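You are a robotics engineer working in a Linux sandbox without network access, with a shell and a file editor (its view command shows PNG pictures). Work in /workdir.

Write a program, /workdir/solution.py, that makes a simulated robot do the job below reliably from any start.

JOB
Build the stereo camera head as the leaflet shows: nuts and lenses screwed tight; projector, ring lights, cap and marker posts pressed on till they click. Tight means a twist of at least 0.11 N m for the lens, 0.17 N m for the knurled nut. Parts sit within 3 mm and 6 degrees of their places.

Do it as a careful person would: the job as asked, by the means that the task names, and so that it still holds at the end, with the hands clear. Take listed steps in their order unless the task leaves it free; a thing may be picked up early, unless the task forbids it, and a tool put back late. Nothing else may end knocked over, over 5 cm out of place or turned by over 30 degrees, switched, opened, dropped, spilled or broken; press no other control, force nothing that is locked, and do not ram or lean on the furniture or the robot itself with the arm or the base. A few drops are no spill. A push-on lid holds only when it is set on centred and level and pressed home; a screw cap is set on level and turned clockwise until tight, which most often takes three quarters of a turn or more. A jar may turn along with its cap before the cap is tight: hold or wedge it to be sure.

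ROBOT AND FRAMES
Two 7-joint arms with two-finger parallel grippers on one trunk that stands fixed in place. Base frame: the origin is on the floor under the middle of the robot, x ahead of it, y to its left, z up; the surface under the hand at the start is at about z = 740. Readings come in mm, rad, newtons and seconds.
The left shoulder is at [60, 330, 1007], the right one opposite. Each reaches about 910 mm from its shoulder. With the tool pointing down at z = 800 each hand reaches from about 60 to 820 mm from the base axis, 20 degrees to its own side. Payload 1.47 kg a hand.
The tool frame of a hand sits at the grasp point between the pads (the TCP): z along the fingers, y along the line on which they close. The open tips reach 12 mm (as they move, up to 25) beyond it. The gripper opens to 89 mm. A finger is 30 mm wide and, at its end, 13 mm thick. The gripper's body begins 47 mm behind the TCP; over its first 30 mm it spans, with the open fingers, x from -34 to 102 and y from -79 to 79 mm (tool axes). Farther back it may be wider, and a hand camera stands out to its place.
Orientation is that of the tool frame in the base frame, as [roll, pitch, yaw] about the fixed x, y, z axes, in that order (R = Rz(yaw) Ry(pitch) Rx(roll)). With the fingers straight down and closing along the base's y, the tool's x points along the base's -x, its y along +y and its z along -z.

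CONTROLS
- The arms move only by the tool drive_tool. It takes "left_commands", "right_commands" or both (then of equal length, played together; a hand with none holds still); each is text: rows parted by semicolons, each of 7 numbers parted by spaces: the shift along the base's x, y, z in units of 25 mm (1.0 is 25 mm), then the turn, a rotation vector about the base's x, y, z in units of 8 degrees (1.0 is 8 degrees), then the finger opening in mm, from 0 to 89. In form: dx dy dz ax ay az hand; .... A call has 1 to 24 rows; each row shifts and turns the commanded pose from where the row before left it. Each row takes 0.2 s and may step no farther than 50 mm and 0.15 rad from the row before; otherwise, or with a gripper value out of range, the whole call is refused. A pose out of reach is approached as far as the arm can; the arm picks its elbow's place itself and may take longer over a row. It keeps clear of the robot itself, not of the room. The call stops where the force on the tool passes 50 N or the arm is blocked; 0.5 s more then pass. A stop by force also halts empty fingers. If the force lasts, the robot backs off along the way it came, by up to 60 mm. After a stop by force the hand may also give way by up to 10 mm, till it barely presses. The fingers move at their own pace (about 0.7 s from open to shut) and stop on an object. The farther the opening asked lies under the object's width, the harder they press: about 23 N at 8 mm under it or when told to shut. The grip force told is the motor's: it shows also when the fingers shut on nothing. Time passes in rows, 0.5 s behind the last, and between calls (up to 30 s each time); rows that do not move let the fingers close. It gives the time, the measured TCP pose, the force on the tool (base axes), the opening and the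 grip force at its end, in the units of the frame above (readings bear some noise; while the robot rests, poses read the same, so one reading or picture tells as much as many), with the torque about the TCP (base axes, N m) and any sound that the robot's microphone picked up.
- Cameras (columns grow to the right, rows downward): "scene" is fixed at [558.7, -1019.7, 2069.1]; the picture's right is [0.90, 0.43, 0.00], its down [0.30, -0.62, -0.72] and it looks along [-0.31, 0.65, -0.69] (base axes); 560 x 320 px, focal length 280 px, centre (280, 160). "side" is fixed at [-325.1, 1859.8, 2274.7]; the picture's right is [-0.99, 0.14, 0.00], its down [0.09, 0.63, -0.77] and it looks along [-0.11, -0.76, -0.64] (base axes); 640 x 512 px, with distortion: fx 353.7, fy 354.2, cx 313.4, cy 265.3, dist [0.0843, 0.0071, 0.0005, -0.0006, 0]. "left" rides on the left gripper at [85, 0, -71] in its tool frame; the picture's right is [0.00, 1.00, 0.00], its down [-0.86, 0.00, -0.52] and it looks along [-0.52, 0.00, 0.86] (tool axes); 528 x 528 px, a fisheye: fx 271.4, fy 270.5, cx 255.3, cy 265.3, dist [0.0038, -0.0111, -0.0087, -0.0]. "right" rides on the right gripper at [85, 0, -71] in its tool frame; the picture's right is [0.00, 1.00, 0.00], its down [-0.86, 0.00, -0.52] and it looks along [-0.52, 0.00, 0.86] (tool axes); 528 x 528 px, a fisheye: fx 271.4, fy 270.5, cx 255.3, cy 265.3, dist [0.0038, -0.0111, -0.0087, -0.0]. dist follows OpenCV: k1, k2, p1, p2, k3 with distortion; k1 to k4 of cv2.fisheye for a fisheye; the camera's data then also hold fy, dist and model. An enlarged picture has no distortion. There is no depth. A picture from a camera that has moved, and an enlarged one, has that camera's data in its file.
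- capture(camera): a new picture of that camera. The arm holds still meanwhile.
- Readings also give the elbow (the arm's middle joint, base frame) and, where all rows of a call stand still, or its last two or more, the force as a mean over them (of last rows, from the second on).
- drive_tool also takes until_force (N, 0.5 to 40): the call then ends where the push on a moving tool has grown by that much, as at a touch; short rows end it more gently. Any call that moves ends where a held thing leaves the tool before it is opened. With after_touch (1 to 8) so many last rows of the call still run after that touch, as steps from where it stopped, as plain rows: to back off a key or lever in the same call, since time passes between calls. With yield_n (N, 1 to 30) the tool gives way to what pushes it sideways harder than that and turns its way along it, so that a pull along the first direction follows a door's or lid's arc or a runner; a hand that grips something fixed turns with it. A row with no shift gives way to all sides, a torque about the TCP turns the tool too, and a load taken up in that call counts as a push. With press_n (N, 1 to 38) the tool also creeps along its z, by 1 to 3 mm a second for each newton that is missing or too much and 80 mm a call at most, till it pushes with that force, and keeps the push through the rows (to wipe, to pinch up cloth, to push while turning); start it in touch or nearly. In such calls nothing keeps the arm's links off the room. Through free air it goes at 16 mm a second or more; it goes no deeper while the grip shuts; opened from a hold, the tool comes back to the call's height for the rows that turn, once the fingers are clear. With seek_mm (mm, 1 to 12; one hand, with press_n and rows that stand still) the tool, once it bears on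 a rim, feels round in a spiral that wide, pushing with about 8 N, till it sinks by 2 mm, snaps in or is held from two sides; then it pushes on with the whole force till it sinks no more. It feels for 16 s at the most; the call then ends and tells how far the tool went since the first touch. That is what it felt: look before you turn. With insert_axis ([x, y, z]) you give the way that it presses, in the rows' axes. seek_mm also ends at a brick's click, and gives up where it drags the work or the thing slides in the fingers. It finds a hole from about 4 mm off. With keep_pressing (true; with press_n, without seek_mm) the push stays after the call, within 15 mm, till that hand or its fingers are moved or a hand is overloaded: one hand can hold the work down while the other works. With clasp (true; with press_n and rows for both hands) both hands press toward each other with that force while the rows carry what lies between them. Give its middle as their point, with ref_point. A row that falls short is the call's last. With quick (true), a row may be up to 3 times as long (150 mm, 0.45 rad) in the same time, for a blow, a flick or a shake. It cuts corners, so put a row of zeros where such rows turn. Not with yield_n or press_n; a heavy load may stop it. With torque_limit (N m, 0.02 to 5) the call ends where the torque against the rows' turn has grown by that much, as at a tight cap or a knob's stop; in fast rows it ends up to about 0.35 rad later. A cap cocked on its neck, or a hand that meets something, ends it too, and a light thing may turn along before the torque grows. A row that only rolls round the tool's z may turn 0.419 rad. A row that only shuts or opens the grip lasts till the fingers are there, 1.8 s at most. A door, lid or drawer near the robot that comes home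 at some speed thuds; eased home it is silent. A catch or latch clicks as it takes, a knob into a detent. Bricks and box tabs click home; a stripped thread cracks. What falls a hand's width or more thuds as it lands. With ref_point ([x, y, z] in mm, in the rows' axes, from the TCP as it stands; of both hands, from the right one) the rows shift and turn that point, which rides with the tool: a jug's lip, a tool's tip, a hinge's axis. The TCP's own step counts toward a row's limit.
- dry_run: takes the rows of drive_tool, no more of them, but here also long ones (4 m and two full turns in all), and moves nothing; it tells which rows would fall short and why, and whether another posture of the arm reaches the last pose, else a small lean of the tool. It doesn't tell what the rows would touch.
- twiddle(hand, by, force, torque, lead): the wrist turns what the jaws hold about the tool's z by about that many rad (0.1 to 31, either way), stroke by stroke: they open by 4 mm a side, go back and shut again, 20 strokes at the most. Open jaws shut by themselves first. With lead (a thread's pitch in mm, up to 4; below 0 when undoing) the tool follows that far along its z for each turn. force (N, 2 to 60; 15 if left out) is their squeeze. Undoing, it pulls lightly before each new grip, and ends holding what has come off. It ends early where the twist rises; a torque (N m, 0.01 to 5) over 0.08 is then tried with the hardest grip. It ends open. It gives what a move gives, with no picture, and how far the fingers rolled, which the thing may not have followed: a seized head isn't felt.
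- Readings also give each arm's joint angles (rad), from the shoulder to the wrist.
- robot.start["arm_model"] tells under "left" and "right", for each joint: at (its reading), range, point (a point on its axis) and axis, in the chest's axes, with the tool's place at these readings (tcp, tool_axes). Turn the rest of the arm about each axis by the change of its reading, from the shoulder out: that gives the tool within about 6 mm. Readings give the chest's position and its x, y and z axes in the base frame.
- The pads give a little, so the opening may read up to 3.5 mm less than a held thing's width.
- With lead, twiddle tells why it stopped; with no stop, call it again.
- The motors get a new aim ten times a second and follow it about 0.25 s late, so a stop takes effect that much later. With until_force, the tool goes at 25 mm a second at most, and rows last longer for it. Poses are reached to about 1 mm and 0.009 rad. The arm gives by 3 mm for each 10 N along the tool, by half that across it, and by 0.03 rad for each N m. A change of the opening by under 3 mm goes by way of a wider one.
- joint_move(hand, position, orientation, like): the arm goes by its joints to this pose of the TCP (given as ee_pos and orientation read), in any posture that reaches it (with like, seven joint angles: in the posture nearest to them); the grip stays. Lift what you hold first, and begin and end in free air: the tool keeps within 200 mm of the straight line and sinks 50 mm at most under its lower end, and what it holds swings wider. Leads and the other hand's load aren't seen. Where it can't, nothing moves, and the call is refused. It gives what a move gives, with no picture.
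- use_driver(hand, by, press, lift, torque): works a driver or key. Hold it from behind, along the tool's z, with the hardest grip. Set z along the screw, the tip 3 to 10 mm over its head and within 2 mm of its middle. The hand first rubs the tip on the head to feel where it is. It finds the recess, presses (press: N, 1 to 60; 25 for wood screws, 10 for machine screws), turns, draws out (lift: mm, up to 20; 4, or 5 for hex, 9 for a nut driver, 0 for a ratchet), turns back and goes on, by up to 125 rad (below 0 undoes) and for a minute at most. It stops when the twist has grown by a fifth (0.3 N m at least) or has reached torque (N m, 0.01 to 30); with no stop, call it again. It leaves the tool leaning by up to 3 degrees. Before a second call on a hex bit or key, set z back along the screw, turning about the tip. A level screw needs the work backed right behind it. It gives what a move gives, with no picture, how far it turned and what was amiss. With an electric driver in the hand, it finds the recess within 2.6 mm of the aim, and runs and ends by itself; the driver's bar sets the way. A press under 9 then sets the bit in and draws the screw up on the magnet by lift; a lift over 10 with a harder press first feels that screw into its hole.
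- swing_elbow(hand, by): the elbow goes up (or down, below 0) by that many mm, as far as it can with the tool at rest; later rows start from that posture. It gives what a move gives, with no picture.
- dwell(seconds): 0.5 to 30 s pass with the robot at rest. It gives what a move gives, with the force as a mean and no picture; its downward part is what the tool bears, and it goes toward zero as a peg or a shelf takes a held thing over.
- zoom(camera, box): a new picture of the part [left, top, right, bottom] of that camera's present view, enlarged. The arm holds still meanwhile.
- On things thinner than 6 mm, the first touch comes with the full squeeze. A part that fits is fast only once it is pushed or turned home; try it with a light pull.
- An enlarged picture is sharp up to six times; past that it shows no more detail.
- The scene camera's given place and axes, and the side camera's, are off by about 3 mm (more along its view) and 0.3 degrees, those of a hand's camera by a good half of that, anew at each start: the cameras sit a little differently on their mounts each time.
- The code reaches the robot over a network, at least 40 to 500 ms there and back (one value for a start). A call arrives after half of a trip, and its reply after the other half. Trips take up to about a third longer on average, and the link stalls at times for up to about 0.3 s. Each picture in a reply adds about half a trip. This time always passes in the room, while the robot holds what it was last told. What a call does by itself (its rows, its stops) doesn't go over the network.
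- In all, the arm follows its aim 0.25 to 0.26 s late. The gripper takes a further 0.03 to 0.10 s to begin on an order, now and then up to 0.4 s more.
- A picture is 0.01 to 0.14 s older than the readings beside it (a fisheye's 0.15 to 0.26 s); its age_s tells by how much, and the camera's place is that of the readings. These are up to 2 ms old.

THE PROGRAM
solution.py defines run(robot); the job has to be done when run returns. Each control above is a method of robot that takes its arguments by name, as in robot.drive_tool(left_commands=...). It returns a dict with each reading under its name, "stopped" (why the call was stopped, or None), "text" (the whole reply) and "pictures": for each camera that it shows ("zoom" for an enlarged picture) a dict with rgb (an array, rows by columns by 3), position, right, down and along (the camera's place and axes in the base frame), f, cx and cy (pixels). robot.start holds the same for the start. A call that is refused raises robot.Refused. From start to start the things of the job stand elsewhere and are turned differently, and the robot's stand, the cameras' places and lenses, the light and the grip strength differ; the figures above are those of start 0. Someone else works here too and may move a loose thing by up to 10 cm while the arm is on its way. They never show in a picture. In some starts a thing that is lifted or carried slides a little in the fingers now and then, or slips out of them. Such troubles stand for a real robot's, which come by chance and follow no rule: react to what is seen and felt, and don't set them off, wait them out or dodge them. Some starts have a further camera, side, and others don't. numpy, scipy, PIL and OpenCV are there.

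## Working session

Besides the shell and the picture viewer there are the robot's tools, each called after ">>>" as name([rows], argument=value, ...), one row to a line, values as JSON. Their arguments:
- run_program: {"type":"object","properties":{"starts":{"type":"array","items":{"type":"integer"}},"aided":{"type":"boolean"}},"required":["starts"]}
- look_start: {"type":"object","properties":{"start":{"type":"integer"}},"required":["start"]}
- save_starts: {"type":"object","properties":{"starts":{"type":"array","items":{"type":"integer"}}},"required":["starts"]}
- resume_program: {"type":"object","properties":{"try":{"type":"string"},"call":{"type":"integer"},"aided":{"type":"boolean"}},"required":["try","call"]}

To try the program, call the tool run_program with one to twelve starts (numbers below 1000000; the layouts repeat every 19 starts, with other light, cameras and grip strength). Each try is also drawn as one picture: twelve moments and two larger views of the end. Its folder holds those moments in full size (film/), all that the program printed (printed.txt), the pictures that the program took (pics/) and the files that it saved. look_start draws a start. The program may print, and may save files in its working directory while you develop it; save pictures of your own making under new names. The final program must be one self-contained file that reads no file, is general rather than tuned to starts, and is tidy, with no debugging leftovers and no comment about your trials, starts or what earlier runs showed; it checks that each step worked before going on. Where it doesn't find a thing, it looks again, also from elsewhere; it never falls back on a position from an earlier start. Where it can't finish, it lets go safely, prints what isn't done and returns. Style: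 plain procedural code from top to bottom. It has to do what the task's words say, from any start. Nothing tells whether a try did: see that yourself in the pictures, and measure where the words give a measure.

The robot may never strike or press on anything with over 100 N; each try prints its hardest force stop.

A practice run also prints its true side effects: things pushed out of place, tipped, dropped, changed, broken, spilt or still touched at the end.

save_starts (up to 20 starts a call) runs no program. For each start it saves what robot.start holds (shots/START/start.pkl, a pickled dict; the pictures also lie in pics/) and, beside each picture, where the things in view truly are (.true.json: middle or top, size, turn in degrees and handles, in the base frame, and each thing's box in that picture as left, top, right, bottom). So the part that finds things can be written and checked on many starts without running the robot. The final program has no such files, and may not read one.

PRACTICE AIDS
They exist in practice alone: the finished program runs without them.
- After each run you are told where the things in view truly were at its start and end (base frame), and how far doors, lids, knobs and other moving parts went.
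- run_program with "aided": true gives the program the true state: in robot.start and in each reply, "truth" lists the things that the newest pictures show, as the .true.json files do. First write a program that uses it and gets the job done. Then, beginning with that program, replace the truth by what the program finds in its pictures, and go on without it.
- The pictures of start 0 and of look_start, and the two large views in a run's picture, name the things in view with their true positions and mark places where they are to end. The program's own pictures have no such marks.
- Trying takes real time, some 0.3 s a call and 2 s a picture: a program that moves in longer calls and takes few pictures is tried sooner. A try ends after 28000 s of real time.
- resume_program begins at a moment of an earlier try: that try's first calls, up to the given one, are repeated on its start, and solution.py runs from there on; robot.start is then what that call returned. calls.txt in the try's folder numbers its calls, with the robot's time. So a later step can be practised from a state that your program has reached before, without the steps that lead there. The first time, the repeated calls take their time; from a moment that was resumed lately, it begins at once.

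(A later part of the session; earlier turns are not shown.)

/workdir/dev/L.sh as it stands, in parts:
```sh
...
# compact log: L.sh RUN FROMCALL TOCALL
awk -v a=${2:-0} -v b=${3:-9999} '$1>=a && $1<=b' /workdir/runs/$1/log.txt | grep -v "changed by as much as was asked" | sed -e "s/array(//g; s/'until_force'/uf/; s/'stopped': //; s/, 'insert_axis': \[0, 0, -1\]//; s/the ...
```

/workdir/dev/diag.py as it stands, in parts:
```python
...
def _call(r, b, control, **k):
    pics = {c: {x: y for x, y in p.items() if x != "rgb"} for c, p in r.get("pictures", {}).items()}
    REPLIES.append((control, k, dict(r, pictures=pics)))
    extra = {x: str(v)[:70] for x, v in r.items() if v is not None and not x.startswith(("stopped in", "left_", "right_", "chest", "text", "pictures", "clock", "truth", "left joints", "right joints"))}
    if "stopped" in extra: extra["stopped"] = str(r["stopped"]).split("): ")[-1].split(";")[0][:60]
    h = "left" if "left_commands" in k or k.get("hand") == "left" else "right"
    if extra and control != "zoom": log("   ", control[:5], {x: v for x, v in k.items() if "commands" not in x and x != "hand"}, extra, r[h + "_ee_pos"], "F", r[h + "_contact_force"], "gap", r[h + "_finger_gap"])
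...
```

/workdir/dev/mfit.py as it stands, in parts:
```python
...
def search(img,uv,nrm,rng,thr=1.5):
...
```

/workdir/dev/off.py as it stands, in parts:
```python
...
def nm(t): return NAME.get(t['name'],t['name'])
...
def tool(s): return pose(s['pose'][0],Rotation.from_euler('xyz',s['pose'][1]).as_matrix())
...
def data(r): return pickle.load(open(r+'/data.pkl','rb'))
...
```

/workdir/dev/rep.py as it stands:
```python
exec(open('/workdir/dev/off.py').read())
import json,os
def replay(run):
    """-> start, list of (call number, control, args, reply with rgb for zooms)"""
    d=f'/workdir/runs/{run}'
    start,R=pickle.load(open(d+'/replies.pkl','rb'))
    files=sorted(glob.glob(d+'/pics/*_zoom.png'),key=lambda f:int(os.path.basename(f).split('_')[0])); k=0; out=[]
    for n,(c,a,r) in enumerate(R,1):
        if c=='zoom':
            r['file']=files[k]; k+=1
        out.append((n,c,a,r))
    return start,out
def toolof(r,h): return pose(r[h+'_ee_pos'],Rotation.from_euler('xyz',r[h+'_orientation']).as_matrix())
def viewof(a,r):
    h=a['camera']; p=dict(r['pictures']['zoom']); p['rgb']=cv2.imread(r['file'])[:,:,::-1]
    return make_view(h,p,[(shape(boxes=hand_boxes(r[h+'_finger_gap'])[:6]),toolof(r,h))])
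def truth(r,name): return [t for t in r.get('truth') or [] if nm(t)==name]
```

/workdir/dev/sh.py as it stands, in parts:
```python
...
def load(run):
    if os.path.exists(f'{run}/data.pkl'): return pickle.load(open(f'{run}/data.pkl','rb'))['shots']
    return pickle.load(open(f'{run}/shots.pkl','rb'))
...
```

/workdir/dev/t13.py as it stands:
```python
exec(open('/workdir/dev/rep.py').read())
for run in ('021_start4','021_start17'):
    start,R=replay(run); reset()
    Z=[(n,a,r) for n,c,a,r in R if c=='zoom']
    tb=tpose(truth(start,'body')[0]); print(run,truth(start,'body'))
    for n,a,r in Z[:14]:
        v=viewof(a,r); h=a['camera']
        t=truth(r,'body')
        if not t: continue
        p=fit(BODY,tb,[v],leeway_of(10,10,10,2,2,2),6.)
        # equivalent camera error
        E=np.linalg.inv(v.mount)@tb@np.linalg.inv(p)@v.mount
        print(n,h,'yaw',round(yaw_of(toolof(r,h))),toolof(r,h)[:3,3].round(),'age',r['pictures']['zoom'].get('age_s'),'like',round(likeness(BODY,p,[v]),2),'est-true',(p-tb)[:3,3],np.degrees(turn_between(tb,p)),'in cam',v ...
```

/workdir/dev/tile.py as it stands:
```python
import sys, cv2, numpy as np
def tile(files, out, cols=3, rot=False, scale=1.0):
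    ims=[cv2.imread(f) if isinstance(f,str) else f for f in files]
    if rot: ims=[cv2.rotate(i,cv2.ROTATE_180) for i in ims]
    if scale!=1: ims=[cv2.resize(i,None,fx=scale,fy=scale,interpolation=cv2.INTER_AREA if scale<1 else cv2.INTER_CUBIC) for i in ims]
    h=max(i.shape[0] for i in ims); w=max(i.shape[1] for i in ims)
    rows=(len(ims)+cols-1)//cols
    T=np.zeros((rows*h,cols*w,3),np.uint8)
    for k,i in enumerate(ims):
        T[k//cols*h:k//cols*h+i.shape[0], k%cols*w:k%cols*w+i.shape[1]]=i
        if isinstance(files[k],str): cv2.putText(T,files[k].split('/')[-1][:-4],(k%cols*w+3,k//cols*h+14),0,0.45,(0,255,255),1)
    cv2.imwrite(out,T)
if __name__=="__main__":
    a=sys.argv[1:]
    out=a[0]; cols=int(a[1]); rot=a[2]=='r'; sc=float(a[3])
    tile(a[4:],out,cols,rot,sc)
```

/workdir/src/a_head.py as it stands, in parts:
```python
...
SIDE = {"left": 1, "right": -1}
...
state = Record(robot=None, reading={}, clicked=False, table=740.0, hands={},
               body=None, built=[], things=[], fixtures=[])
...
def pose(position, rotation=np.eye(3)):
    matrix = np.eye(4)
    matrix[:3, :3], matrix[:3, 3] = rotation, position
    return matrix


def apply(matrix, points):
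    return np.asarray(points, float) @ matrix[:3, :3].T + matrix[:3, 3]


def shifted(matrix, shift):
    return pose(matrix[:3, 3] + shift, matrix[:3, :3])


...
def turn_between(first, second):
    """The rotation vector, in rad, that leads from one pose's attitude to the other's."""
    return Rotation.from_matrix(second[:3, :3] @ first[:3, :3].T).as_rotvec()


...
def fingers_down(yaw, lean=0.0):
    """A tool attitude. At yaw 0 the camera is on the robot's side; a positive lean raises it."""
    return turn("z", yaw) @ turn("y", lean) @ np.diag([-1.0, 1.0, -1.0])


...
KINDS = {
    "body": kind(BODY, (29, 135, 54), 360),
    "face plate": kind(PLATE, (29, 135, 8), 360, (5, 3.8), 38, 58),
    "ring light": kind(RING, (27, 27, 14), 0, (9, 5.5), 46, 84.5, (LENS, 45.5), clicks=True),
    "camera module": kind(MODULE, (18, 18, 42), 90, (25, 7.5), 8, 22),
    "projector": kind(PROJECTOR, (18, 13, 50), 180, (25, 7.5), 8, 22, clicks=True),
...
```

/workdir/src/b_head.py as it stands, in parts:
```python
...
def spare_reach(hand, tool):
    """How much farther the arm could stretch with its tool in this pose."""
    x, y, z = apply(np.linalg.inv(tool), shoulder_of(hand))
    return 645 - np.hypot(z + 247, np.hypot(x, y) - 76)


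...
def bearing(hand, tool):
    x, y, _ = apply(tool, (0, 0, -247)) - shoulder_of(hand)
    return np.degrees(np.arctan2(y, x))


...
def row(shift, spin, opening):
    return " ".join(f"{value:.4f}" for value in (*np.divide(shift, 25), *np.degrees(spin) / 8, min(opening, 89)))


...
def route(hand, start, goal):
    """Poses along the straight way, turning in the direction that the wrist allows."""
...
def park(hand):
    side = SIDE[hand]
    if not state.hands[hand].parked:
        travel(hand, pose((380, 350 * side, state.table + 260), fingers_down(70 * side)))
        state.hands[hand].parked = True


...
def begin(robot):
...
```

```bash
cd /workdir && python3 - <<'EOF'
import pickle
s,R=pickle.load(open('runs/021_start4/replies.pkl','rb'))
print(R[3][2].keys()); print(R[3][2]['text']); print(R[2][2]['text'])
EOF
python3 - <<'EOF'
import re
s=open('/workdir/dev/rep.py').read()
s=s.replace("k=0; out=[]","k=0; out=[]; last=dict(start)").replace("        if c=='zoom':","        r={**{x:y for x,y in last.items() if x.startswith(('left_','right_'))},**r}; last=r\n        if c=='zoom':")
open('/workdir/dev/rep.py','w').write(s)
EOF
export OMP_NUM_THREADS=1 OPENBLAS_NUM_THREADS=1; python3 dev/t13.py
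```

```text
dict_keys(['stopped', 'text', '1.91 times; it has an f, cx and cy of its own', 'truth', 'pictures'])
1.91 times; it has an f, cx and cy of its own
clock: 6.7
left_ee_pos: [353.9, 259.2, 1100.6]
left_orientation: [-3.138, 0.002, 1.393]
left_contact_force: [-0.8, -0.2, 0.9]
left_torque: [-0.02, -0.02, 0.01]
left_finger_gap: 88.6
left_finger_force: 0.1
left_joint angles: [2.705, -1.712, -0.333, 1.957, -0.958, 2.737, -3.056]
left_elbow: [337.2, 439.3, 1012.6]
right_ee_pos: [313.9, -205.9, 1117.9]
right_orientation: [-3.14, -0.002, 2.965]
right_contact_force: [-0.2, 0.1, -0.9]
right_torque: [-0.01, -0.05, 0.02]
right_finger_gap: 88.6
right_finger_force: 0.1
right_joint angles: [0.072, -0.665, 0.241, 2.164, 0.148, 1.63, -2.695]
right_elbow: [-81.0, -327.0, 1269.2]
right joints allow a turn about the tool's z of: [6.283, -2.094]
chest position: [-0.2, -0.1, 1007.1]
chest axes: [[1.0, -0.0001, 0.0], [0.0001, 1.0, 0.0], [0.0, 0.0, 1.0]]
021_start4 [{'name': 'stereo head body', 'centre': [445.0, 90.0, 767.0], 'size': [270.0, 122.0, 54.0], 'yaw': -90.0, 'tilt': 0, 'foot_top_z': [740.0, 793.0]}]
4 left yaw -100 [ 354.  259. 1101.] age 0.167 like 0.0 est-true [0. 0. 0.] [0. 0. 0.] in cam [0. 0. 0.] dist 506
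5 left yaw -100 [ 354.  259. 1101.] age 0.161 like 0.89 est-true [-1.15 -1.56 -1.12] [ 0.12  0.13 -0.05] in cam [-0.86  0.9   1.86] dist 506
6 right yaw -10 [ 314. -206. 1118.] age 0.189 like 0.0 est-true [0. 0. 0.] [0. 0. 0.] in cam [0. 0. 0.] dist 573
7 right yaw -10 [ 314. -206. 1118.] age 0.206 like 0.91 est-true [-0.12 -0.73  1.48] [-0.05  0.14  0.05] in cam [-0.74  0.77 -1.27] dist 573
10 left yaw -100 [ 354.  259. 1101.] age 0.164 like 0.0 est-true [0. 0. 0.] [0. 0. 0.] in cam [0. 0. 0.] dist 506
11 left yaw -100 [ 354.  259. 1101.] age 0.18 like 0.9 est-true [-1.16 -1.51 -1.13] [ 0.13  0.11 -0.05] in cam [-0.87  0.86  1.85] dist 506
12 right yaw -10 [ 575. -205. 1123.] age 0.202 like 0.0 est-true [0. 0. 0.] [0. 0. 0.] in cam [0. 0. 0.] dist 536
13 right yaw -10 [ 575. -205. 1123.] age 0.185 like 0.86 est-true [-0.37 -4.41  8.15] [-1.35  1.28 -0.38] in cam [-4.4   4.55 -6.77] dist 536
16 left yaw -66 [213. 167. 882.] age 0.183 like 0.83 est-true [-0.11 -1.72  0.7 ] [0.2  0.09 0.06] in cam [-0.81  1.66  0.18] dist 374
18 left yaw -103 [258. 165. 900.] age 0.164 like 0.85 est-true [-0.53 -0.4   0.41] [0.52 0.21 0.28] in cam [-0.42  0.65 -0.09] dist 326
20 left yaw -13 [256.  77. 861.] age 0.166 like 0.82 est-true [ 2.33 -1.76 -0.22] [-0.05  0.13 -0.3 ] in cam [-1.18  2.18  1.55] dist 332
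23 right yaw -45 [436.  68. 901.] age 0.178 like 0.83 est-true [ 0.55 -1.33  1.53] [0.07 0.11 0.02] in cam [-0.56  1.93 -0.62] dist 246
25 right yaw -135 [401.  14. 959.] age 0.204 like 0.9 est-true [-1.43  0.59  0.6 ] [ 0.2  -0.17  0.09] in cam [-1.43  0.82 -0.2 ] dist 292
27 right yaw 135 [398. 106. 922.] age 0.196 like 0.91 est-true [ 0.07  0.2  -0.82] [ 0.19 -0.13  0.16] in cam [-0.19 -0.34  0.75] dist 256
021_start17 [{'name': 'stereo head body', 'centre': [595.0, 40.0, 767.0], 'size': [270.0, 122.0, 54.0], 'yaw': -90.0, 'tilt': 0, 'foot_top_z': [740.0, 793.0]}]
10 left yaw 10 [ 575.  205. 1118.] age 0.159 like 0.9 est-true [-4.42 -1.89 -1.05] [-0.14  0.59 -0.16] in cam [-1.1  -4.55 -1.52] dist 484
11 left yaw 10 [ 575.  205. 1118.] age 0.187 like 0.6 est-true [-3.07 -1.81 -0.45] [ 0.01 -0.09  0.28] in cam [-1.25 -3.08 -1.34] dist 484
12 right yaw -10 [ 574. -203. 1118.] age 0.221 like 0.0 est-true [0. 0. 0.] [0. 0. 0.] in cam [0. 0. 0.] dist 515
13 right yaw -10 [ 574. -203. 1118.] age 0.209 like 0.91 est-true [-1.94  2.29  1.63] [0.25 0.21 0.14] in cam [ 1.92 -1.14 -2.59] dist 515
16 left yaw 45 [580.  60. 898.] age 0.16 like 0.84 est-true [-1.51 -2.61  0.04] [-0.12  0.41 -0.12] in cam [-0.78 -2.47 -1.54] dist 244
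18 left yaw 135 [546. 110. 960.] age 0.185 like 0.91 est-true [ 2.14 -2.49 -0.24] [-0.17 -0.27 -0.24] in cam [ 0.25 -2.92 -1.48] dist 291
20 left yaw -135 [547.  22. 921.] age 0.185 like 0.87 est-true [ 1.74  1.36 -0.69] [ 0.21 -0.11 -0.23] in cam [ 0.25 -2.23 -0.55] dist 254
23 right yaw -45 [582.  15. 900.] age 0.2 like 0.83 est-true [-0.32  0.95  2.41] [0.21 0.18 0.01] in cam [ 0.45  0.47 -2.53] dist 246
25 right yaw -135 [547. -34. 958.] age 0.205 like 0.9 est-true [-0.19  0.46  1.91] [-0.   -0.04  0.14] in cam [-0.47  0.82 -1.73] dist 290
27 right yaw 135 [546.  54. 919.] age 0.221 like 0.91 est-true [0.33 0.77 2.33] [0.03 0.03 0.12] in cam [-0.77  1.49 -1.83] dist 255
```

```bash
cd /workdir && cat > dev/t14.py <<'EOF'
exec(open('/workdir/dev/rep.py').read())
start,R=replay(sys.argv[1]); lo,hi=int(sys.argv[2]),int(sys.argv[3])
cmd={h:toolof(start,h) for h in SIDE}; last=dict(start)
for n,c,a,r in R:
    if c=='zoom': continue
    for h in SIDE:
        if h+'_commands' in a:
            rows=np.array([[float(x) for x in s.split()] for s in a[h+'_commands'].split(';')])
            d=rows[:,:3].sum(0)*25
            for q in rows: cmd[h]=pose(cmd[h][:3,3]+q[:3]*25,Rotation.from_rotvec(np.radians(q[3:6]*8)).as_matrix()@cmd[h][:3,:3])
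            m=toolof(r,h)
            dq=np.subtract(r[h+'_joint angles'],last[h+'_joint angles'])
            if lo<=n<=hi: print(n,h[0],len(rows),'cmd',d.round(1),'got',(m[:3,3]-toolof(last,h)[:3,3]).round(1),'err',(m-cmd[h])[:3,3].round(1),np.degrees(turn_between(cmd[h],m)).round(1),'dq',(dq*1000).round().astype(int) if abs(dq).max()<.2 else '', 'S' if r['stopped'] else '', 'uf' if 'until_force' in a else '')
            if r['stopped'] or 'press_n' in a: cmd[h]=m
    if c=='twiddle': cmd[a['hand']]=toolof(r,a['hand'])
    last=r
EOF
python3 dev/t14.py 021_start4 41 125
```

```text
41 r 9 cmd [-245.6  -94.2 -119.5] got [-245.1  -93.8 -118.5] err [ 0.4 -0.7  3. ] [-0.2 -0.  -0. ] dq   
42 l 18 cmd [-246.2  113.4 -277.9] got [-246.3  111.  -276.3] err [-366.9   58.5  -77.3] [-0.4  0.2 11.2] dq   
44 l 7 cmd [ -1.4   3.7 -25.8] got [ -0.9   4.1 -27.2] err [-366.4   58.9  -78.7] [-0.4  0.3 11. ] dq [-30 -16 -88  27 -88 -30 -14]  uf
46 l 8 cmd [ -0.1  -0.3 -31.3] got [  0.9  -0.2 -31.3] err [-365.4   59.   -78.7] [-0.5  0.2 11.2] dq [ -19  -14 -110   18 -103  -43    9]  uf
47 l 2 cmd [-0.6 -0.1 -2.6] got [-1.6  0.5 -3.1] err [-366.3   59.6  -79.2] [-0.4  0.2 11.3] dq [ -7   0 -12   5 -10  -5  -3]  uf
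48 l 1 cmd [0. 0. 0.] got [0.4 0.  0.5] err [-365.9   59.6  -78.7] [-0.4  0.1 11.3] dq [ 0  2  2  0  2 -2  1]  
49 l 4 cmd [ 0.   0.  65.9] got [ 0.2 -1.3 67.1] err [-365.7   58.3  -77.5] [-0.4  0.1 11.2] dq   
50 l 9 cmd [  70.5 -280.9   -1.3] got [  71.1 -279.3   -2. ] err [-365.1   59.9  -78.2] [-0.   0.2 11.2] dq   
51 l 2 cmd [ -0.6  -1.6 -22.5] got [ -2.1  -2.6 -23.2] err [-366.6   58.8  -78.8] [-0.2  0.2 11.2] dq [ -3 -20 -54  19 -38 -44   7]  
54 l 4 cmd [ -0.1   0.2 -16.9] got [  0.9   0.8 -16.3] err [-365.6   59.4  -78.3] [-0.2  0.4 10.9] dq [ 10 -14 -34   0 -37  -2   7]  uf
55 l 8 cmd [ -0.1  -0.  -10.6] got [  0.1   0.4 -11.1] err [-365.4   59.9  -78.8] [-0.2  0.4 11.2] dq [ -3  -5 -26   6 -19 -19   9]  uf
56 l 6 cmd [ 0.   0.  -8.6] got [-0.6  0.1 -6.6] err [-366.    60.   -76.7] [-0.7  0.6 11.2] dq [ -7  -7 -15   7 -12 -17   0]  uf
57 l 1 cmd [0. 0. 0.] got [-0.1  0.   0. ] err [-366.1   60.   -76.7] [-0.6  0.6 11.2] dq [ 0  2  0  0  0  0 -2]  
58 l 4 cmd [ 0.  0. 30.] got [ 0.4 -1.1 28.2] err [-365.7   58.9  -78.5] [-0.1  0.4 11.2] dq [ 12  42  57 -18  63  33   0]  
60 l 1 cmd [ 0.   0.  14.6] got [-0.1  0.1 15.2] err [-365.8   59.   -77.9] [-0.2  0.3 11.2] dq [ 0  3 37 -7 24 28  0]  
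61 l 10 cmd [-65.  260.5 166.2] got [-65.6 263.  168. ] err [-366.4   61.5  -76.1] [-0.2  0.4 11.3] dq   
62 r 7 cmd [ -76.   159.4 -166.6] got [ -76.2  160.9 -166.3] err [0.  0.5 3.3] [-0.3  0.1 -0.3] dq   
64 r 7 cmd [ -0.7  -2.1 -24.4] got [ -1.2  -3.1 -25.7] err [-0.5 -0.5  2. ] [-0.3  0.1  0.2] dq [  -6   82   -2   33    0 -116    0]  uf
66 r 6 cmd [  0.6   0.4 -22.9] got [ -0.7   0.7 -22.9] err [-1.8 -0.2  2.1] [-0.4  0.1  0.3] dq [  -3   96    7   16   -4 -113   14]  uf
67 r 2 cmd [ 0.8  0.1 -2.7] got [ 1.5 -0.2 -2.7] err [-1.1 -0.6  2. ] [-0.4  0.2  0. ] dq [ -4  16   2  -2  -1 -14   7]  uf
68 r 1 cmd [0. 0. 0.] got [0.3 0.  0.4] err [-0.8 -0.6  2.4] [-0.3  0.   0. ] dq [ 0 -2 -2  0  1  0  0]  
69 r 4 cmd [ 0.   0.  65.1] got [ 0.   0.1 66.2] err [-0.8 -0.5  3.5] [-0.3  0.1 -0.1] dq   
70 r 8 cmd [142.6 217.3  -1.2] got [143.  219.1  -3.8] err [-0.4  1.3  0.9] [-0.1  0.2  0. ] dq   
71 r 2 cmd [ -0.4  -1.8 -20.7] got [ -1.2  -3.  -18.9] err [-1.2  0.   2.7] [ 0.2 -0.1 -0.1] dq [  4  23  -7  30 -17 -58  15]  
74 r 4 cmd [ -0.5  -1.4 -17.2] got [ -1.4  -1.3 -17.7] err [-2.1  0.2  2.2] [-0.2 -0.1 -0. ] dq [ -2  24  -2  26  -5 -56   0]  uf
75 r 1 cmd [ 0.7  0.3 -0.2] got [ 1.4  0.6 -0.4] err [-1.4  0.5  2. ] [-0.3 -0.2 -0. ] dq [ 0  6 -2 -7  0  2  0]  uf
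76 r 7 cmd [ -0.   -0.  -10.5] got [ -0.4  -0.7 -10.4] err [-1.7 -0.2  2.1] [-0.1  0.1  0.1] dq [ -5  21   2   6   2 -25  -7]  uf
77 r 7 cmd [ 0.   0.  -9.1] got [ 0.2  0.5 -7.4] err [-1.5  0.3  3.8] [-0.3 -0.   0.1] dq [  3  15  -3   1  -9 -14   7]  uf
78 r 1 cmd [0. 0. 0.] got [ 0.  -0.1  0.1] err [-1.5  0.2  3.9] [-0.1  0.1 -0. ] dq [ 0  0  0  0  2 -1 -1]  
79 r 4 cmd [ 0.  0. 30.] got [ 0.8 -1.1 28.3] err [-0.7 -0.9  2.2] [-0.1 -0.   0.1] dq [-12 -57  14 -10  19  64 -14]  
81 r 1 cmd [0.  0.  9.4] got [-0.3  0.5  9.7] err [-1.  -0.4  2.5] [-0.1 -0.  -0. ] dq [ -3 -18   3  -7   5  25  -4]  
82 r 12 cmd [ -66.1 -373.   170.3] got [ -66.5 -372.5  171.9] err [-1.5  0.2  4.1] [ 0.3  0.  -0.1] dq   
83 l 8 cmd [ 175.7  -53.4 -166.2] got [ 177.1  -56.3 -168.5] err [-364.7   58.4  -78.5] [-0.1  0.4 11. ] dq   
85 l 6 cmd [ -2.    4.2 -22.4] got [ -2.8   4.3 -22. ] err [-365.5   58.5  -78.1] [ 0.   0.1 11.2] dq [-31 -19 -46  35 -39 -41  14]  uf
87 l 7 cmd [  0.3  -0.3 -24.7] got [ -0.1   0.6 -23.8] err [-366.    59.3  -77.2] [ 0.1 -0.1 11.3] dq [ -9 -33 -43   9 -47 -24  -3]  uf
88 l 2 cmd [ 0.4 -0.4 -3.5] got [ 0.9  0.  -4.1] err [-365.5   59.8  -77.7] [-0.1  0.4 11.3] dq [  5  -6  -7 -14   4  -4  -7]  uf
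89 l 1 cmd [0. 0. 0.] got [0.  0.  0.1] err [-365.5   59.8  -77.6] [-0.2  0.4 11.2] dq [-2  2  0  1  1 -3 -4]  
90 l 4 cmd [ 0.   0.  65.9] got [-0.5  0.2 66.5] err [-366.   60.  -77.] [-0.2  0.4 11.2] dq [ 23  79 124 -35 123  82   2]  
91 l 6 cmd [-109.7 -146.3   -0.7] got [-110.8 -147.4   -0.6] err [-367.1   58.9  -76.9] [-0.   0.3 11.1] dq   
92 l 2 cmd [  1.1   1.1 -23.4] got [  1.8   0.3 -23.3] err [-366.4   58.1  -76.9] [ 0.2  0.3 11.1] dq [-12 -13 -59  14 -47 -38  -5]  
95 l 4 cmd [  0.5   0.3 -17.1] got [  0.4   1.6 -18.6] err [-366.5   59.4  -78.4] [-0.2  0.3 11.1] dq [-21 -36 -40  14 -44 -25 -14]  uf
96 l 1 cmd [-0.1 -0.5  0.7] got [ 0.8 -0.4  1.5] err [-365.6   59.5  -77.6] [ 0.3  0.6 11.2] dq [ 12   9   2 -12  11   7   1]  uf
97 l 1 cmd [-0.5 -0.3 -0. ] got [-0.5  0.  -0.3] err [-365.5   59.8  -77.9] [ 0.2  0.2 11.2] dq [-5  0  0 11 -9 -3  4]  uf
98 l 1 cmd [-0.3 -0.3  0.1] got [-1.3 -0.3  0.4] err [-366.6   59.7  -77.7] [ 0.3  0.  11.3] dq [-2  0  0  3  2 -2  2]  uf
99 l 8 cmd [  0.4  -0.1 -10.6] got [ 0.4  0.1 -6.5] err [-366.5   59.9  -73.6] [ 0.2  0.3 11.2] dq [  0  -4 -16  -3  -7 -10  -7] S uf
100 l 2 cmd [0. 0. 0.] got [ -2.3   2.  -11.1] err [ -2.3   2.  -11.1] [-0.2  0.5  1.2] dq [-16  28 -40   8   3 -48  15] S 
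101 l 1 cmd [0. 0. 0.] got [0.1 0.1 0. ] err [0.1 0.1 0. ] [0. 0. 0.] dq [0 0 0 0 0 0 0]  
102 l 4 cmd [ 0.  0. 30.] got [-0.2 -0.2 29.1] err [-0.1 -0.1 -0.9] [ 0.  -0.1  0. ] dq [  6  37  66 -12  70  27   0]  
104 l 1 cmd [ 0.   0.  12.5] got [ 0.  -0.1 13. ] err [-0.1 -0.2 -0.4] [ 0.  -0.1  0. ] dq [ 5 -2 37 -9 23 27  2]  
105 l 4 cmd [119.2 -68.3   0. ] got [119.  -67.6   0.9] err [-0.3  0.5  0.5] [-0.1  0.5 -0.3] dq   
106 l 2 cmd [  0.3  -0.6 -36.1] got [  0.8  -2.1 -37. ] err [ 0.2 -1.  -0.5] [0.1 0.  0.1] dq [ -5 -31 -68  27 -59 -65  21]  
108 l 7 cmd [  0.2   1.9 -24.1] got [ -0.3   4.1 -23.1] err [-0.3  1.2  0.6] [ 0.2 -0.2  0.2] dq [-14 -40 -28  15 -44 -19   0]  uf
110 l 2 cmd [ 0.  -1.1 -6.7] got [ 0.5 -1.4 -7. ] err [0.2 0.9 0.3] [ 0.4  0.1 -0.1] dq [ 10  -6 -10 -14  -2  -5 -13]  uf
111 l 2 cmd [-0.2 -0.2 -3. ] got [ 0.1 -0.9 -2.4] err [0.5 0.2 0.9] [-0.   0.1 -0.2] dq [-3 -7 -4  2 -1 -9 -1]  uf
112 l 1 cmd [0. 0. 0.] got [-0.5  0.1 -0.9] err [-0.   0.3 -0. ] [-0.   0.1 -0.1] dq [ 0  0 -2  2  0 -1  0]  
113 l 4 cmd [ 0.   0.  71.7] got [ 0.1  0.  71.1] err [ 0.1  0.3 -0.6] [-0.   0.2 -0.1] dq [ 10  84 114 -28 103  96  -6]  
114 l 6 cmd [-182.7    2.5    6.8] got [-181.6    2.8    8.1] err [1.1 0.6 0.7] [ 0.1 -0.1  0.1] dq   
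116 l 14 cmd [ 62.9  -0.6 -18.2] got [ 62.3  -0.1 -18.5] err [0.5 1.1 0.4] [ 0.3 -0.1  0.2] dq [  48   -5  -75 -176  -54  -28 -136]  uf
117 l 1 cmd [ 0.6 -0.4  0.3] got [ 0.1  0.  -0.5] err [ 0.1  1.5 -0.4] [ 0.4 -0.1  0.2] dq [ 0 -2 -2  2 -2 -2  0]  uf
118 l 1 cmd [ 0.2 -0.2  0.4] got [ 0.7 -0.3  0.7] err [ 0.5  1.5 -0.1] [ 0.5 -0.2  0.1] dq [ 2  2  2 -5  2  0 -2]  uf
119 l 7 cmd [ -0.1  -0.1 -10.4] got [  0.4  -0.4 -10.7] err [ 1.   1.1 -0.4] [ 0.1 -0.   0.1] dq [ -5 -10 -27   7 -19 -21  -3]  uf
120 l 3 cmd [ 0.   0.  -6.7] got [-0.3 -0.2 -5.9] err [0.7 0.9 0.4] [ 0.1 -0.   0.1] dq [  0 -18  -7   3 -19   4   1]  uf
121 l 6 cmd [ 0.   0.  -8.8] got [ 0.3  0.1 -5.7] err [1.  1.  3.5] [ 0.4 -0.1  0.1] dq [  3   2 -15   0  -9  -9   2] S uf
122 l 1 cmd [0. 0. 0.] got [0.  0.2 0. ] err [0.  0.2 0. ] [-0.3  0.1 -0. ] dq [-5 -4  1  4  0 -4 -3]  
123 l 4 cmd [ 0.  0. 30.] got [ 0.  -0.3 28.9] err [ 0.  -0.1 -1.1] [-0.4  0.1 -0. ] dq [  4  39  58 -18  63  28  -2]  
125 l 10 cmd [-64.3 259.3 168. ] got [-65.3 259.3 168.4] err [-1.  -0.1 -0.6] [-0.4 -0.  -0.1] dq   
```

```bash
cd /workdir && ls dev; sed -n 1,200p runs/019_start4/solution.py | tail -90 | cut -c1-200
```

```text
L.sh
an1.py
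base.py
collect.py
det.pkl
diag.py
fit_body.py
fit_parts.py
geo.py
items.pkl
last.py
layouts.pkl
mfit.py
off.py
rep.py
sh.py
t1.py
t10.py
t11.py
t12.py
t13.py
t14.py
t2.py
t3.py
t4.py
t5.py
t6.py
t7.py
t8.py
t9.py
tile.py
        if "seek_mm" in kw: G.cmd[h] = (q, R)
        elif "press_n" in kw: G.cmd[h] = (np.r_[p[:2], q[2]], R)
        else: G.cmd[h] = (p0 + d * np.dot(q - p0, d) / max(np.dot(d, d), 1e-9), R)
    if tag or (G.last["stopped"] and "as much as was" not in G.last["stopped"]) or "heard" in G.last: brief(h, tag)
    if "out of reach" in G.last["text"]: print("REACH", G.last["text"][-200:]); raise SystemError
    return G.last
G.grip = {"left": 89, "right": 89}
def up(h, z, **kw): return mv(h, np.r_[G.cmd[h][0][:2], z], **kw)
def held(h, tag="held", r=40, dz=10):
    p, R = pose(h); return zoom_at(h, p + R.apply([0, 0, dz]), r, tag)
def truth(name, near=None):
    c = [t for t in G.truth if t["name"] == name]
    if near is not None: c.sort(key=lambda t: np.hypot(*(np.array(t["centre"][:2]) - near[:2])))
    return c[0]
def pick(h, name, near, yaw, width, tip, high=880):
    mv(h, [near[0], near[1], high], yaw, min(89, width + 20))
    G.truth = G.robot.capture(camera=h)["truth"]
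    t = truth(name, np.array(near, float)); print(t)
    mv(h, [t["centre"][0], t["centre"][1], 740 + tip + ext(width) + 15], tag="")
    up(h, 740 + tip + ext(width), step=8, until_force=10)
    mv(h, grip=0, tag="shut", hold=3)
    up(h, high, tag="lift")
def park(h):
    up(h, 900, tag="")
    mv(h, [400, 330 if h == "left" else -330, 950], 60 if h == "left" else -60, tag="park")

def rel(h, d, **kw):
    return mv(h, G.cmd[h][0] + d, **kw)
def settle(h, T, tol=0.4, tries=8):
    for i in range(tries):
        e = np.array(T) - pose(h)[0]
        if np.abs(e[:2]).max() < tol and abs(e[2]) < 1.2: break
        rel(h, e * (1 if i == 0 else 0.8), tag="")
    print("   settled", i, np.round(e, 1))
def pick2(h, name, near, yaw, width, tip, high=860, exact=None):
    sync_p(h)
    mv(h, [near[0], near[1], high], yaw, min(89, width + 20), tag="")
    G.truth = G.robot.capture(camera=h)["truth"]
    t = truth(name, np.array(near, float)); c = np.array(t["centre"][:2])
    if exact is not None and np.hypot(*(c - exact)) < 1.5: c = np.array(exact)
    z = 740 + tip + ext(width)
    mv(h, [c[0], c[1], z + 12], tag="")
    up(h, z + 2, step=8, until_force=10, tag=""); settle(h, [c[0], c[1], z], 0.6)
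    mv(h, grip=0, tag="shut", hold=3)
    p, R = pose(h); off = R.inv().apply(np.r_[c, 740] - p); off[1] = 0
    print("   ", name, c, "offset", np.round(off, 1))
    up(h, high, tag="lift")
    return off
def sync_p(h):
    if h not in G.cmd: sync(h)
    G.cmd[h] = (pose(h)[0], G.cmd[h][1])
def insert(h, off, xy, rim, seat, yaw, high=860, force=4):
    R = down(yaw); T = np.r_[xy, 740 + rim] - R.apply(off)
    sync_p(h); mv(h, [T[0], T[1], high], yaw, tag=""); mv(h, T + [0, 0, 8], tag="")
    for k in range(10):
        settle(h, T + [0, 0, 2.0])
        rel(h, [0, 0, -6], step=1.5, until_force=force, tag="")
        e = pose(h)[0] - T; print("   try", k, np.round(e, 1), bool(G.last["stopped"]), G.last[h + "_contact_force"])
        if e[2] < -2: break
        sync_p(h)
    rel(h, [0, 0, seat - rim - e[2] - 2], step=3, until_force=8, tag="down")
    print("   depth", np.round(pose(h)[0] - T, 1), "want", seat - rim)
    return T
def release(h, gap, high=860):
    mv(h, grip=gap, hold=2, tag="open"); sync_p(h); up(h, high, tag="")

def seek(h, off, xy, rim, yaw, high=860, force=10, mm=4, bias=(0, 0, 0), tol=0.8):
    R = down(yaw); T = np.r_[xy, 740 + rim] - R.apply(off)
    sync_p(h); mv(h, [T[0], T[1], high], yaw, tag=""); mv(h, T + [0, 0, 6], tag="")
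    settle(h, T + [0, 0, 3.0] + bias, tol, 4)
    mv(h, press_n=force, seek_mm=mm, hold=2, tag="seek"); print("   rel", np.round(pose(h)[0] - T, 1))
    return T
def things(*names):
    print([(t['name'], t['centre'], t['yaw'], t['tilt']) for t in G.robot.capture(camera="scene")["truth"] if t['name'] in names])
def init2(robot):
    init(robot)
    for h in ("left", "right"):
        sync(h); G.grip[h] = G.last[h + "_finger_gap"]
def tw(h, **kw):
    note(G.robot.twiddle(hand=h, **kw)); brief(h, "twiddle " + str(kw)); print("      ", G.last["text"][:0], {k: v for k, v in G.last.items() if k in ("stopped",)})
    sync(h); G.grip[h] = G.last[h + "_finger_gap"]
def where(name, near=None):
    G.truth = G.robot.capture(camera="scene")["truth"]
    t = truth(name, None if near is None else np.array(near, float)); print("   truth", t['name'], t['centre'], t['yaw'], t['tilt']); return t
def roll(h, ang, grip=None, dz=0.0, **kw):
    if grip is None: grip = G.grip[h]
    G.grip[h] = grip
    n = int(np.ceil(abs(ang) / 0.41))
    p0, R0 = pose(h)
    row = "0 0 %.4f 0 0 %.4f %.1f" % (dz / n / 25, -np.degrees(ang) / n / 8, grip)
```

```bash
cd /workdir && cat dev/t9.py | head -40; cat > dev/t15.py <<'EOF'
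exec(open('/workdir/dev/off.py').read())
import glob
for r in sorted(glob.glob('/workdir/runs/019_start*')):
    try: D=data(r)
    except Exception as e: print(r,e); continue
    prev={}
    print(r[-8:],set(s.get('tag') for s in D['shots']) if r.endswith('t4') else '')
    for i,s in enumerate(D['shots']):
        T=tool(s)
        if s['gap']>70: prev={}; continue
        for t in s['truth']:
            if nm(t) in KINDS and nm(t)!='body':
                l=apply(np.linalg.inv(T),t['centre'])
                if np.linalg.norm(l[:2])<15 and abs(l[2])<70:
                    k=nm(t)
                    if k in prev and (np.linalg.norm(l-prev[k][0])>1.0 or abs(t['tilt']-prev[k][1])>1): print('  ',i,k,'slid',l-prev[k][0],'tilt',prev[k][1],t['tilt'],'from',prev[k][0])
                    prev={k:(l,t['tilt'])}
EOF
python3 dev/t15.py
```

```text
exec(open('/workdir/dev/off.py').read())
reset(); I=pickle.load(open('/workdir/dev/items.pkl','rb'))
def cube2(x,y,z0,z1):
    return shape(block(-x,x,-y,y,z0,z1),frame(-x,x,-y,y,z0),*[line((i*x,j*y,z0),(i*x,j*y,z1)) for i in(-1,1) for j in(-1,1)])
def drum(r,z0,z1,r0,r1): return shape(circle(r0,z0),circle(r1,z1),rods=[0,0,r,z0,z1])
M={
'lens':(lambda p: shape(drum(p[0],p[1],p[2],p[0],p[3]),drum(p[4],p[5],p[6],p[4],p[4]),circle(p[7],p[8]),rod(11,0,5)),[16,20.5,39,15.9,15.5,5,19,12,39.3]),
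'nut':(lambda p: shape(drum(p[0],p[1],p[2],p[0],p[3]),circle(p[4],p[2]),rod(7.5,0,3)),[12.4,3.8,17,12.3,3.6]),
'cap':(lambda p: drum(p[0],p[1],p[2],p[0],p[3]),[14.5,0,12.6,14.4]),
'marker post':(lambda p: shape(drum(p[0],p[1],p[2],p[0],p[0]),balls=[0,0,p[3],p[4]]),[7,-0.5,58,71.5,9.5]),
'ring light':(lambda p: shape(drum(p[0],p[1],p[2],p[0],p[0]),circle(p[3],p[2])),[27,0,14,17]),
'camera module':(lambda p: shape(cube2(p[0],p[0],p[1],p[2]),rod(p[3],30,p[4]),circle(p[5],p[4])),[17.75,.25,29.75,14.5,42,11.4]),
'projector':(lambda p: shape(cube2(p[0],p[1],p[2],p[3]),drum(p[4],30,p[5],p[4],p[6]),circle(p[7],p[5])),[17.75,12.75,.25,29.75,11,49.8,10.8,7]),
}
for name in sys.argv[1:]:
    make,p0=M[name]; p0=np.array(p0,float); p=p0.copy(); K=KINDS[name]
    items=[i for i in I if i[0]==name and i[1]!='carried']
    views=[Record(**dict(i[3],image=i[3]['image'].astype(np.float32))) for i in items]; poses=[i[4] for i in items]
    lee=leeway_of(1.0,1.0,.4,.01,.01,3 if K.symmetry else .01)
    for it,reach in enumerate((2,1.5,1.2,1,.8,.7,.7)):
        form=make(p); H=np.diag(np.full(len(p),1/1.0**2)); g=-H@(p-p0); sig=0.2*3; allm=[]
        for k,v in enumerate(views):
            if it==0: poses[k]=fit(form,poses[k],[v],lee,2.5)
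            P=poses[k]; eye=apply(np.linalg.inv(P),v.mount[:3,3]); e0=outline(form,eye); mask=in_sight(v,form,P,e0[:,:3])
            pts,ac,m,c=edge_misfits(v,form,P,reach)
            if len(pts)<10: continue
            J=[]
            for j in range(len(p)):
                q=p.copy(); q[j]+=1e-5; J.append((((outline(make(q),eye)-e0)[mask,:3]/1e-5)@P[:3,:3].T*ac).sum(1))
            J=np.array(J).T; A=twist_rows(pts,ac,P); w=c/(1+(m/(.25*reach))**2)/sig**2
            S=np.diag(1/lee**2); dr=twist_to(items[k][4],P)
            AA=A.T@(A*w[:,None])+S; AJ=A.T@(J*w[:,None]); ga=A.T@(w*m)-S@dr
            H+=J.T@(J*w[:,None])-AJ.T@np.linalg.solve(AA,AJ); g+=J.T@(w*m)-AJ.T@np.linalg.solve(AA,ga)
            v.back=(AA,AJ,ga); allm.append((np.median(np.abs(m[c>.5])) if (c>.5).any() else 0,c.mean()))
        d=np.linalg.solve(H,g); p+=d
        for k,v in enumerate(views):
            if hasattr(v,'back'): AA,AJ,ga=v.back; poses[k]=twisted(poses[k],np.linalg.solve(AA,ga-AJ@d))
    print(name,len(views),p,'+-',np.sqrt(np.diag(np.linalg.inv(H))),np.mean(allm,0))
_start10 
   29 camera module slid [ -2.34  -0.09 -47.5 ] tilt 0 0 from [ 1.37 -0.44 65.5 ]
   36 marker post slid [-0.3   0.19  1.  ] tilt 0 0 from [-0.43  0.17 42.2 ]
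   37 marker post slid [ 0.6   0.01 -1.2 ] tilt 0 0 from [-0.73  0.35 43.2 ]
_start11 
   17 camera module slid [  0.27   1.22 -50.3 ] tilt 0 0 from [-0.34 -0.82 68.3 ]
   18 camera module slid [ 0.17 -0.44  2.5 ] tilt 0 0 from [-0.08  0.4  18.  ]
   21 ring light slid [0.89 0.34 0.5 ] tilt 0 0 from [-0.25 -0.37 16.5 ]
   30 lens slid [  3.74  -1.26 -45.89] tilt 0 0 from [-1.84  0.91 68.3 ]
   35 marker post slid [ 0.11 -0.41 -2.91] tilt 1 0 from [-1.3   0.66 41.1 ]
_start12 
   20 lens slid [ -0.39   0.18 -47.6 ] tilt 0 0 from [ 0.54  0.19 68.7 ]
   23 camera module slid [ -2.01   2.7  -47.99] tilt 0 0 from [ 0.7  -2.06 67.2 ]
   26 projector slid [  3.21   0.27 -49.51] tilt 0 0 from [-2.08  0.25 63.9 ]
   31 marker post slid [-0.15 -0.06 -1.11] tilt 1 0 from [-0.83 -0.17 42.1 ]
_start13 
_start14 
_start15 
   21 face plate slid [ 0.55 -0.58 -0.7 ] tilt 0 0 from [-0.36  0.47 18.1 ]
   24 lens slid [-0.9  0.4 -0.4] tilt 0 0 from [-0.36 -0.14 22.1 ]
   26 camera module slid [ -0.89  -0.85 -49.3 ] tilt 0 0 from [ 0.28  1.04 66.9 ]
   32 projector slid [ -1.15   0.28 -46.9 ] tilt 0 0 from [ 0.65 -0.48 62.1 ]
   33 projector slid [0.04 0.21 6.6 ] tilt 0 2 from [-0.51 -0.2  15.2 ]
   39 marker post slid [ 0.01 -1.86 -0.9 ] tilt 0 5 from [ 0.28 -0.67 41.8 ]
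   40 marker post slid [ 0.56 -1.73 -0.47] tilt 5 9 from [ 0.3  -2.52 40.9 ]
9_start4 {'carried lens', 'close knurled nut', 'close lens', 'close diffuser cap', 'carried diffuser cap', 'gripped lens', 'close ring light', 'pressed marker post', 'carried camera module', 'survey', 'carried face plate', 'gripped diffuser cap', 'calib', 'close dot projector', 'gripped ring light', 'gripped marker post', 'close face plate', 'close camera module', 'carried ring light', 'carried knurled nut', 'close marker post', 'gripped face plate', 'gripped knurled nut', 'carried marker post', 'gripped camera module'}
   21 camera module slid [  1.08  -1.28 -47.6 ] tilt 0 0 from [-0.77  1.28 66.  ]
   34 lens slid [  1.     1.08 -46.7 ] tilt 0 0 from [-0.5  -0.92 68.5 ]
   35 lens slid [-0.8   0.41  0.8 ] tilt 0 0 from [ 0.5   0.15 21.8 ]
9_start5 
9_start6 
   18 nut slid [-0.82  0.8   0.6 ] tilt 1 1 from [ 0.24 -0.47 21.9 ]
   20 camera module slid [  1.08   0.87 -48.3 ] tilt 0 0 from [-1.19 -1.02 66.7 ]
   30 lens slid [ -0.7   -0.72 -48.7 ] tilt 0 0 from [ 1.24  1.05 69.2 ]
   33 projector slid [  1.82   0.33 -53.2 ] tilt 0 0 from [-1.74 -0.04 66.5 ]
9_start7 
   17 camera module slid [ -1.64   0.31 -48.4 ] tilt 0 0 from [-0.05 -0.51 67.1 ]
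   26 lens slid [  2.6   -1.41 -46.6 ] tilt 0 0 from [-2.2  1.  68.3]
   35 face plate slid [-0.22  1.02 -0.3 ] tilt 0 0 from [-1.22 -0.55 19.  ]
9_start8 
   17 projector slid [ -2.94   1.42 -51.88] tilt 0 0 from [ 3.59 -1.21 65.08]
   26 camera module slid [ -1.42  -0.19 -49.2 ] tilt 0 0 from [ 0.86  0.65 66.7 ]
   27 camera module slid [-0.85 -0.53 -0.4 ] tilt 0 0 from [-0.56  0.46 17.5 ]
   29 lens slid [ -0.9   -0.62 -48.4 ] tilt 0 0 from [-0.1   0.41 69.  ]
   37 marker post slid [1.02 0.44 0.4 ] tilt 0 1 from [ 0.6  -0.28 41.4 ]
   38 marker post slid [-0.82 -0.77 -0.51] tilt 1 0 from [ 1.62  0.16 41.8 ]
9_start9 
   21 projector slid [ -2.8   -2.81 -45.48] tilt 0 0 from [ 1.77  2.51 61.49]
   24 camera module slid [ -2.8   -1.24 -46.71] tilt 0 0 from [ 0.64  1.36 65.7 ]
   38 cap slid [ 0.3 -0.5 -1.3] tilt 0 0 from [ 0.22 -0.09 19.4 ]
```

```bash
cd /workdir && cat src/a_head.py src/b_head.py > solution.py && cat >> solution.py <<'EOF'

def run(robot):
    import pickle, re
    begin(robot)
    park("right"); park("left")
    out = []
    for yaw, lean, z in ((40, 0, 820), (90, 0, 820), (150, 0, 820), (210, 0, 820), (90, 0, 900), (90, 25, 820), (90, -25, 820)):
        print("yaw", yaw, "lean", lean, "z", z)
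        for x in range(380, 761, 60):
            start = pose((x, 200, z), fingers_down(yaw, lean))
            a = state.hands["left"].aim
            path = route("left", a, start)
            path = [path[i] for i in sorted(set(np.linspace(0, len(path) - 1, 5).astype(int)))]
            n0 = len(path) - 1
            path += [shifted(start, (0, -20 * k, 0)) for k in range(1, 21)]
            rows = [row(q[:3, 3] - p[:3, 3], turn_between(p, q), 89) for p, q in zip(path, path[1:])]
            r = robot.dry_run(left_commands=";".join(rows))
            t = r["text"]; out.append((yaw, lean, z, x, n0, t))
            m = re.search(r"row (\d+): ([^;(]*)", t)
            print("  x", x, "first bad y", m and 200 - 20 * (int(m.group(1)) - n0), m and m.group(2), "bearing", m and round(bearing("left", path[int(m.group(1))])), "spare", m and round(spare_reach("left", path[int(m.group(1))])))
    print(out[3][-1])
    pickle.dump(out, open("probe.pkl", "wb"))
EOF
python3 - <<'EOF'
import pickle,numpy as np
L=pickle.load(open('/workdir/dev/layouts.pkl','rb'))
print(type(L), len(L))
for k in (L if isinstance(L,dict) else range(len(L))):
    T=L[k]
    print(k,[(t['name'][:4] if 'body' not in t['name'] else 'BODY',int(t['centre'][0]),int(t['centre'][1])) for t in T if any(w in t['name'] for w in ('body','proj','cap','plate'))])
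EOF
```

```text
<class 'dict'> 19
0 [('face', 738, 13), ('dot ', 468, 179), ('diff', 429, 112), ('BODY', 595, -10)]
1 [('face', 696, -49), ('dot ', 388, 311), ('diff', 450, -119), ('BODY', 545, -10)]
2 [('face', 617, -70), ('dot ', 643, 110), ('diff', 364, -420), ('BODY', 495, -110)]
3 [('face', 736, 71), ('dot ', 512, 363), ('diff', 731, -155), ('BODY', 595, 40)]
4 [('face', 561, 89), ('dot ', 375, 370), ('diff', 590, -90), ('BODY', 445, 90)]
5 [('face', 622, 176), ('dot ', 451, 379), ('diff', 485, -110), ('BODY', 495, 90)]
6 [('face', 668, 57), ('dot ', 611, 332), ('diff', 592, 46), ('BODY', 495, -10)]
7 [('face', 662, -9), ('dot ', 387, 261), ('diff', 597, -195), ('BODY', 495, 90)]
8 [('face', 737, -101), ('dot ', 441, 312), ('diff', 649, -7), ('BODY', 545, 40)]
9 [('face', 706, 97), ('dot ', 409, 247), ('diff', 474, -215), ('BODY', 545, 40)]
10 [('face', 558, 62), ('dot ', 321, -138), ('diff', 323, -200), ('BODY', 445, -10)]
11 [('face', 669, 28), ('dot ', 378, 177), ('diff', 308, -130), ('BODY', 495, 40)]
12 [('face', 735, -6), ('dot ', 407, 242), ('diff', 451, -150), ('BODY', 545, 40)]
13 [('face', 679, 55), ('dot ', 524, 234), ('diff', 732, -146), ('BODY', 545, 40)]
14 [('face', 725, -26), ('dot ', 412, 222), ('diff', 387, -168), ('BODY', 545, -10)]
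15 [('face', 688, 76), ('dot ', 437, -155), ('diff', 569, -219), ('BODY', 545, 40)]
16 [('face', 729, -76), ('dot ', 682, 327), ('diff', 464, -336), ('BODY', 595, -10)]
17 [('face', 761, -13), ('dot ', 469, 303), ('diff', 478, -226), ('BODY', 595, 40)]
18 [('face', 637, -107), ('dot ', 544, 74), ('diff', 661, -401), ('BODY', 495, -110)]
```

>>> run_program(starts=[0])

```text
start 0: the program ran to its end; ended at 24 s after 51 calls; force stops 0; side effects: none; picture: runs/022_start0/film.png
truly, at the start (base frame, mm): face plate middle [738.0, 13.0, 744.0], turned -90.0 degrees; camera module middle [699.0, 272.0, 761.0], turned 164.0 degrees; camera module middle [553.0, -229.0, 761.0], turned 30.0 degrees; dot projector middle [468.0, 179.0, 765.0], turned 91.0 degrees; diffuser cap middle [429.0, 112.0, 746.0], turned 123.0 degrees; lens middle [523.0, 299.0, 759.0], turned -42.0 degrees; ring light middle [545.0, 182.0, 747.0], turned -178.0 degrees; knurled nut middle [610.0, 293.0, 748.0], turned -43.0 degrees; lens middle [575.0, -403.0, 759.0], turned 93.0 degrees; ring light middle [741.0, -201.0, 747.0], turned 48.0 degrees; knurled nut middle [621.0, -211.0, 748.0], turned 160.0 degrees; marker post middle [460.0, 50.0, 789.0], turned 90.0 degrees; marker post middle [460.0, -10.0, 789.0], turned 90.0 degrees; marker post middle [460.0, -70.0, 789.0], turned 90.0 degrees; stereo head body middle [595.0, -10.0, 767.0], turned -90.0 degrees
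truly, at the end (base frame, mm): face plate middle [738.0, 13.0, 744.0], turned -90.0 degrees; camera module middle [699.0, 272.0, 761.0], turned 164.0 degrees; camera module middle [553.0, -229.0, 761.0], turned 30.0 degrees; dot projector middle [468.0, 179.0, 765.0], turned 91.0 degrees; diffuser cap middle [429.0, 112.0, 746.0], turned 123.0 degrees; lens middle [523.0, 299.0, 759.0], turned -42.0 degrees; ring light middle [545.0, 182.0, 747.0], turned -178.0 degrees; knurled nut middle [610.0, 293.0, 748.0], turned -43.0 degrees; lens middle [575.0, -403.0, 759.0], turned 93.0 degrees; ring light middle [741.0, -201.0, 747.0], turned 48.0 degrees; knurled nut middle [621.0, -211.0, 748.0], turned 160.0 degrees; marker post middle [460.0, 50.0, 789.0], turned 90.0 degrees; marker post middle [460.0, -10.0, 789.0], turned 90.0 degrees; marker post middle [460.0, -70.0, 789.0], turned 90.0 degrees; red plug middle [445.0, -518.0, 747.0], turned 0.0 degrees; white plug middle [534.0, -565.0, 746.0], turned 0.0 degrees
820
  x 380 first bad y None None bearing None spare None
  x 440 first bad y None None bearing None spare None
  x 500 first bad y None None bearing None spare None
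  x 560 first bad y -200 the arm is stretched bearing -47 spare -10
  x 620 first bad y -140 the arm is stretched bearing -40 spare -13
  x 680 first bad y -60 the arm is stretched bearing -32 spare -14
  x 740 first bad y 80 the arm is stretched bearing -20 spare -6
yaw 210 lean 0 z 820
  x 380 first bad y None None bearing None spare None
  x 440 first bad y None None bearing None spare None
  x 500 first bad y None None bearing None spare None
  x 560 first bad y -200 the arm is stretched bearing -47 spare -10
  x 620 first bad y -140 the arm is stretched bearing -40 spare -13
  x 680 first bad y -60 the arm is stretched bearing -32 spare -14
  x 740 first bad y 80 the arm is stretched bearing -20 spare -6
yaw 90 lean 0 z 900
  x 380 first bad y None None bearing None spare None
  x 440 first bad y None None bearing None spare None
  x 500 first bad y None None bearing None spare None
  x 560 first bad y -180 the arm is stretched bearing -46 spare -8
  x 620 first bad y -120 the arm is stretched bearing -39 spare -12
  x 680 first bad y -40 the arm is stretched bearing -31 spare -16
  x 740 first bad y 100 the arm is stretched bearing -19 spare -12
yaw 90 lean 25 z 820
  x 380 first bad y None None bearing None spare None
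  x 440 first bad y None None bearing None spare None
  x 500 first bad y None None bearing None spare None
  x 560 first bad y None None bearing None spare None
  x 620 first bad y None None bearing None spare None
  x 680 first bad y -160 the arm is stretched bearing -32 spare -11
  x 740 first bad y -40 the arm is stretched bearing -21 spare -10
yaw 90 lean -25 z 820
  x 380 first bad y -120 the arm would meet the other arm bearing -60 spare 72
  x 440 first bad y -160 the arm would meet the other arm bearing -57 spare 8
  x 500 first bad y -140 the arm is stretched bearing -53 spare -10
  x 560 first bad y -100 the arm is stretched bearing -47 spare -17
  x 620 first bad y -40 the arm is stretched bearing -40 spare -18
  x 680 first bad y 40 the arm is stretched bearing -32 spare -18
  x 740 first bad y 180 the arm is stretched bearing -20 spare -7
left hand would fall short: row 24 (row 24: the arm is stretched; short by 8.0 mm and 0.0 rad; no clear posture reaches the last pose from here; it does with the tool turned by [-0.209, -0.175, 0.0] rad about the base axes)
```

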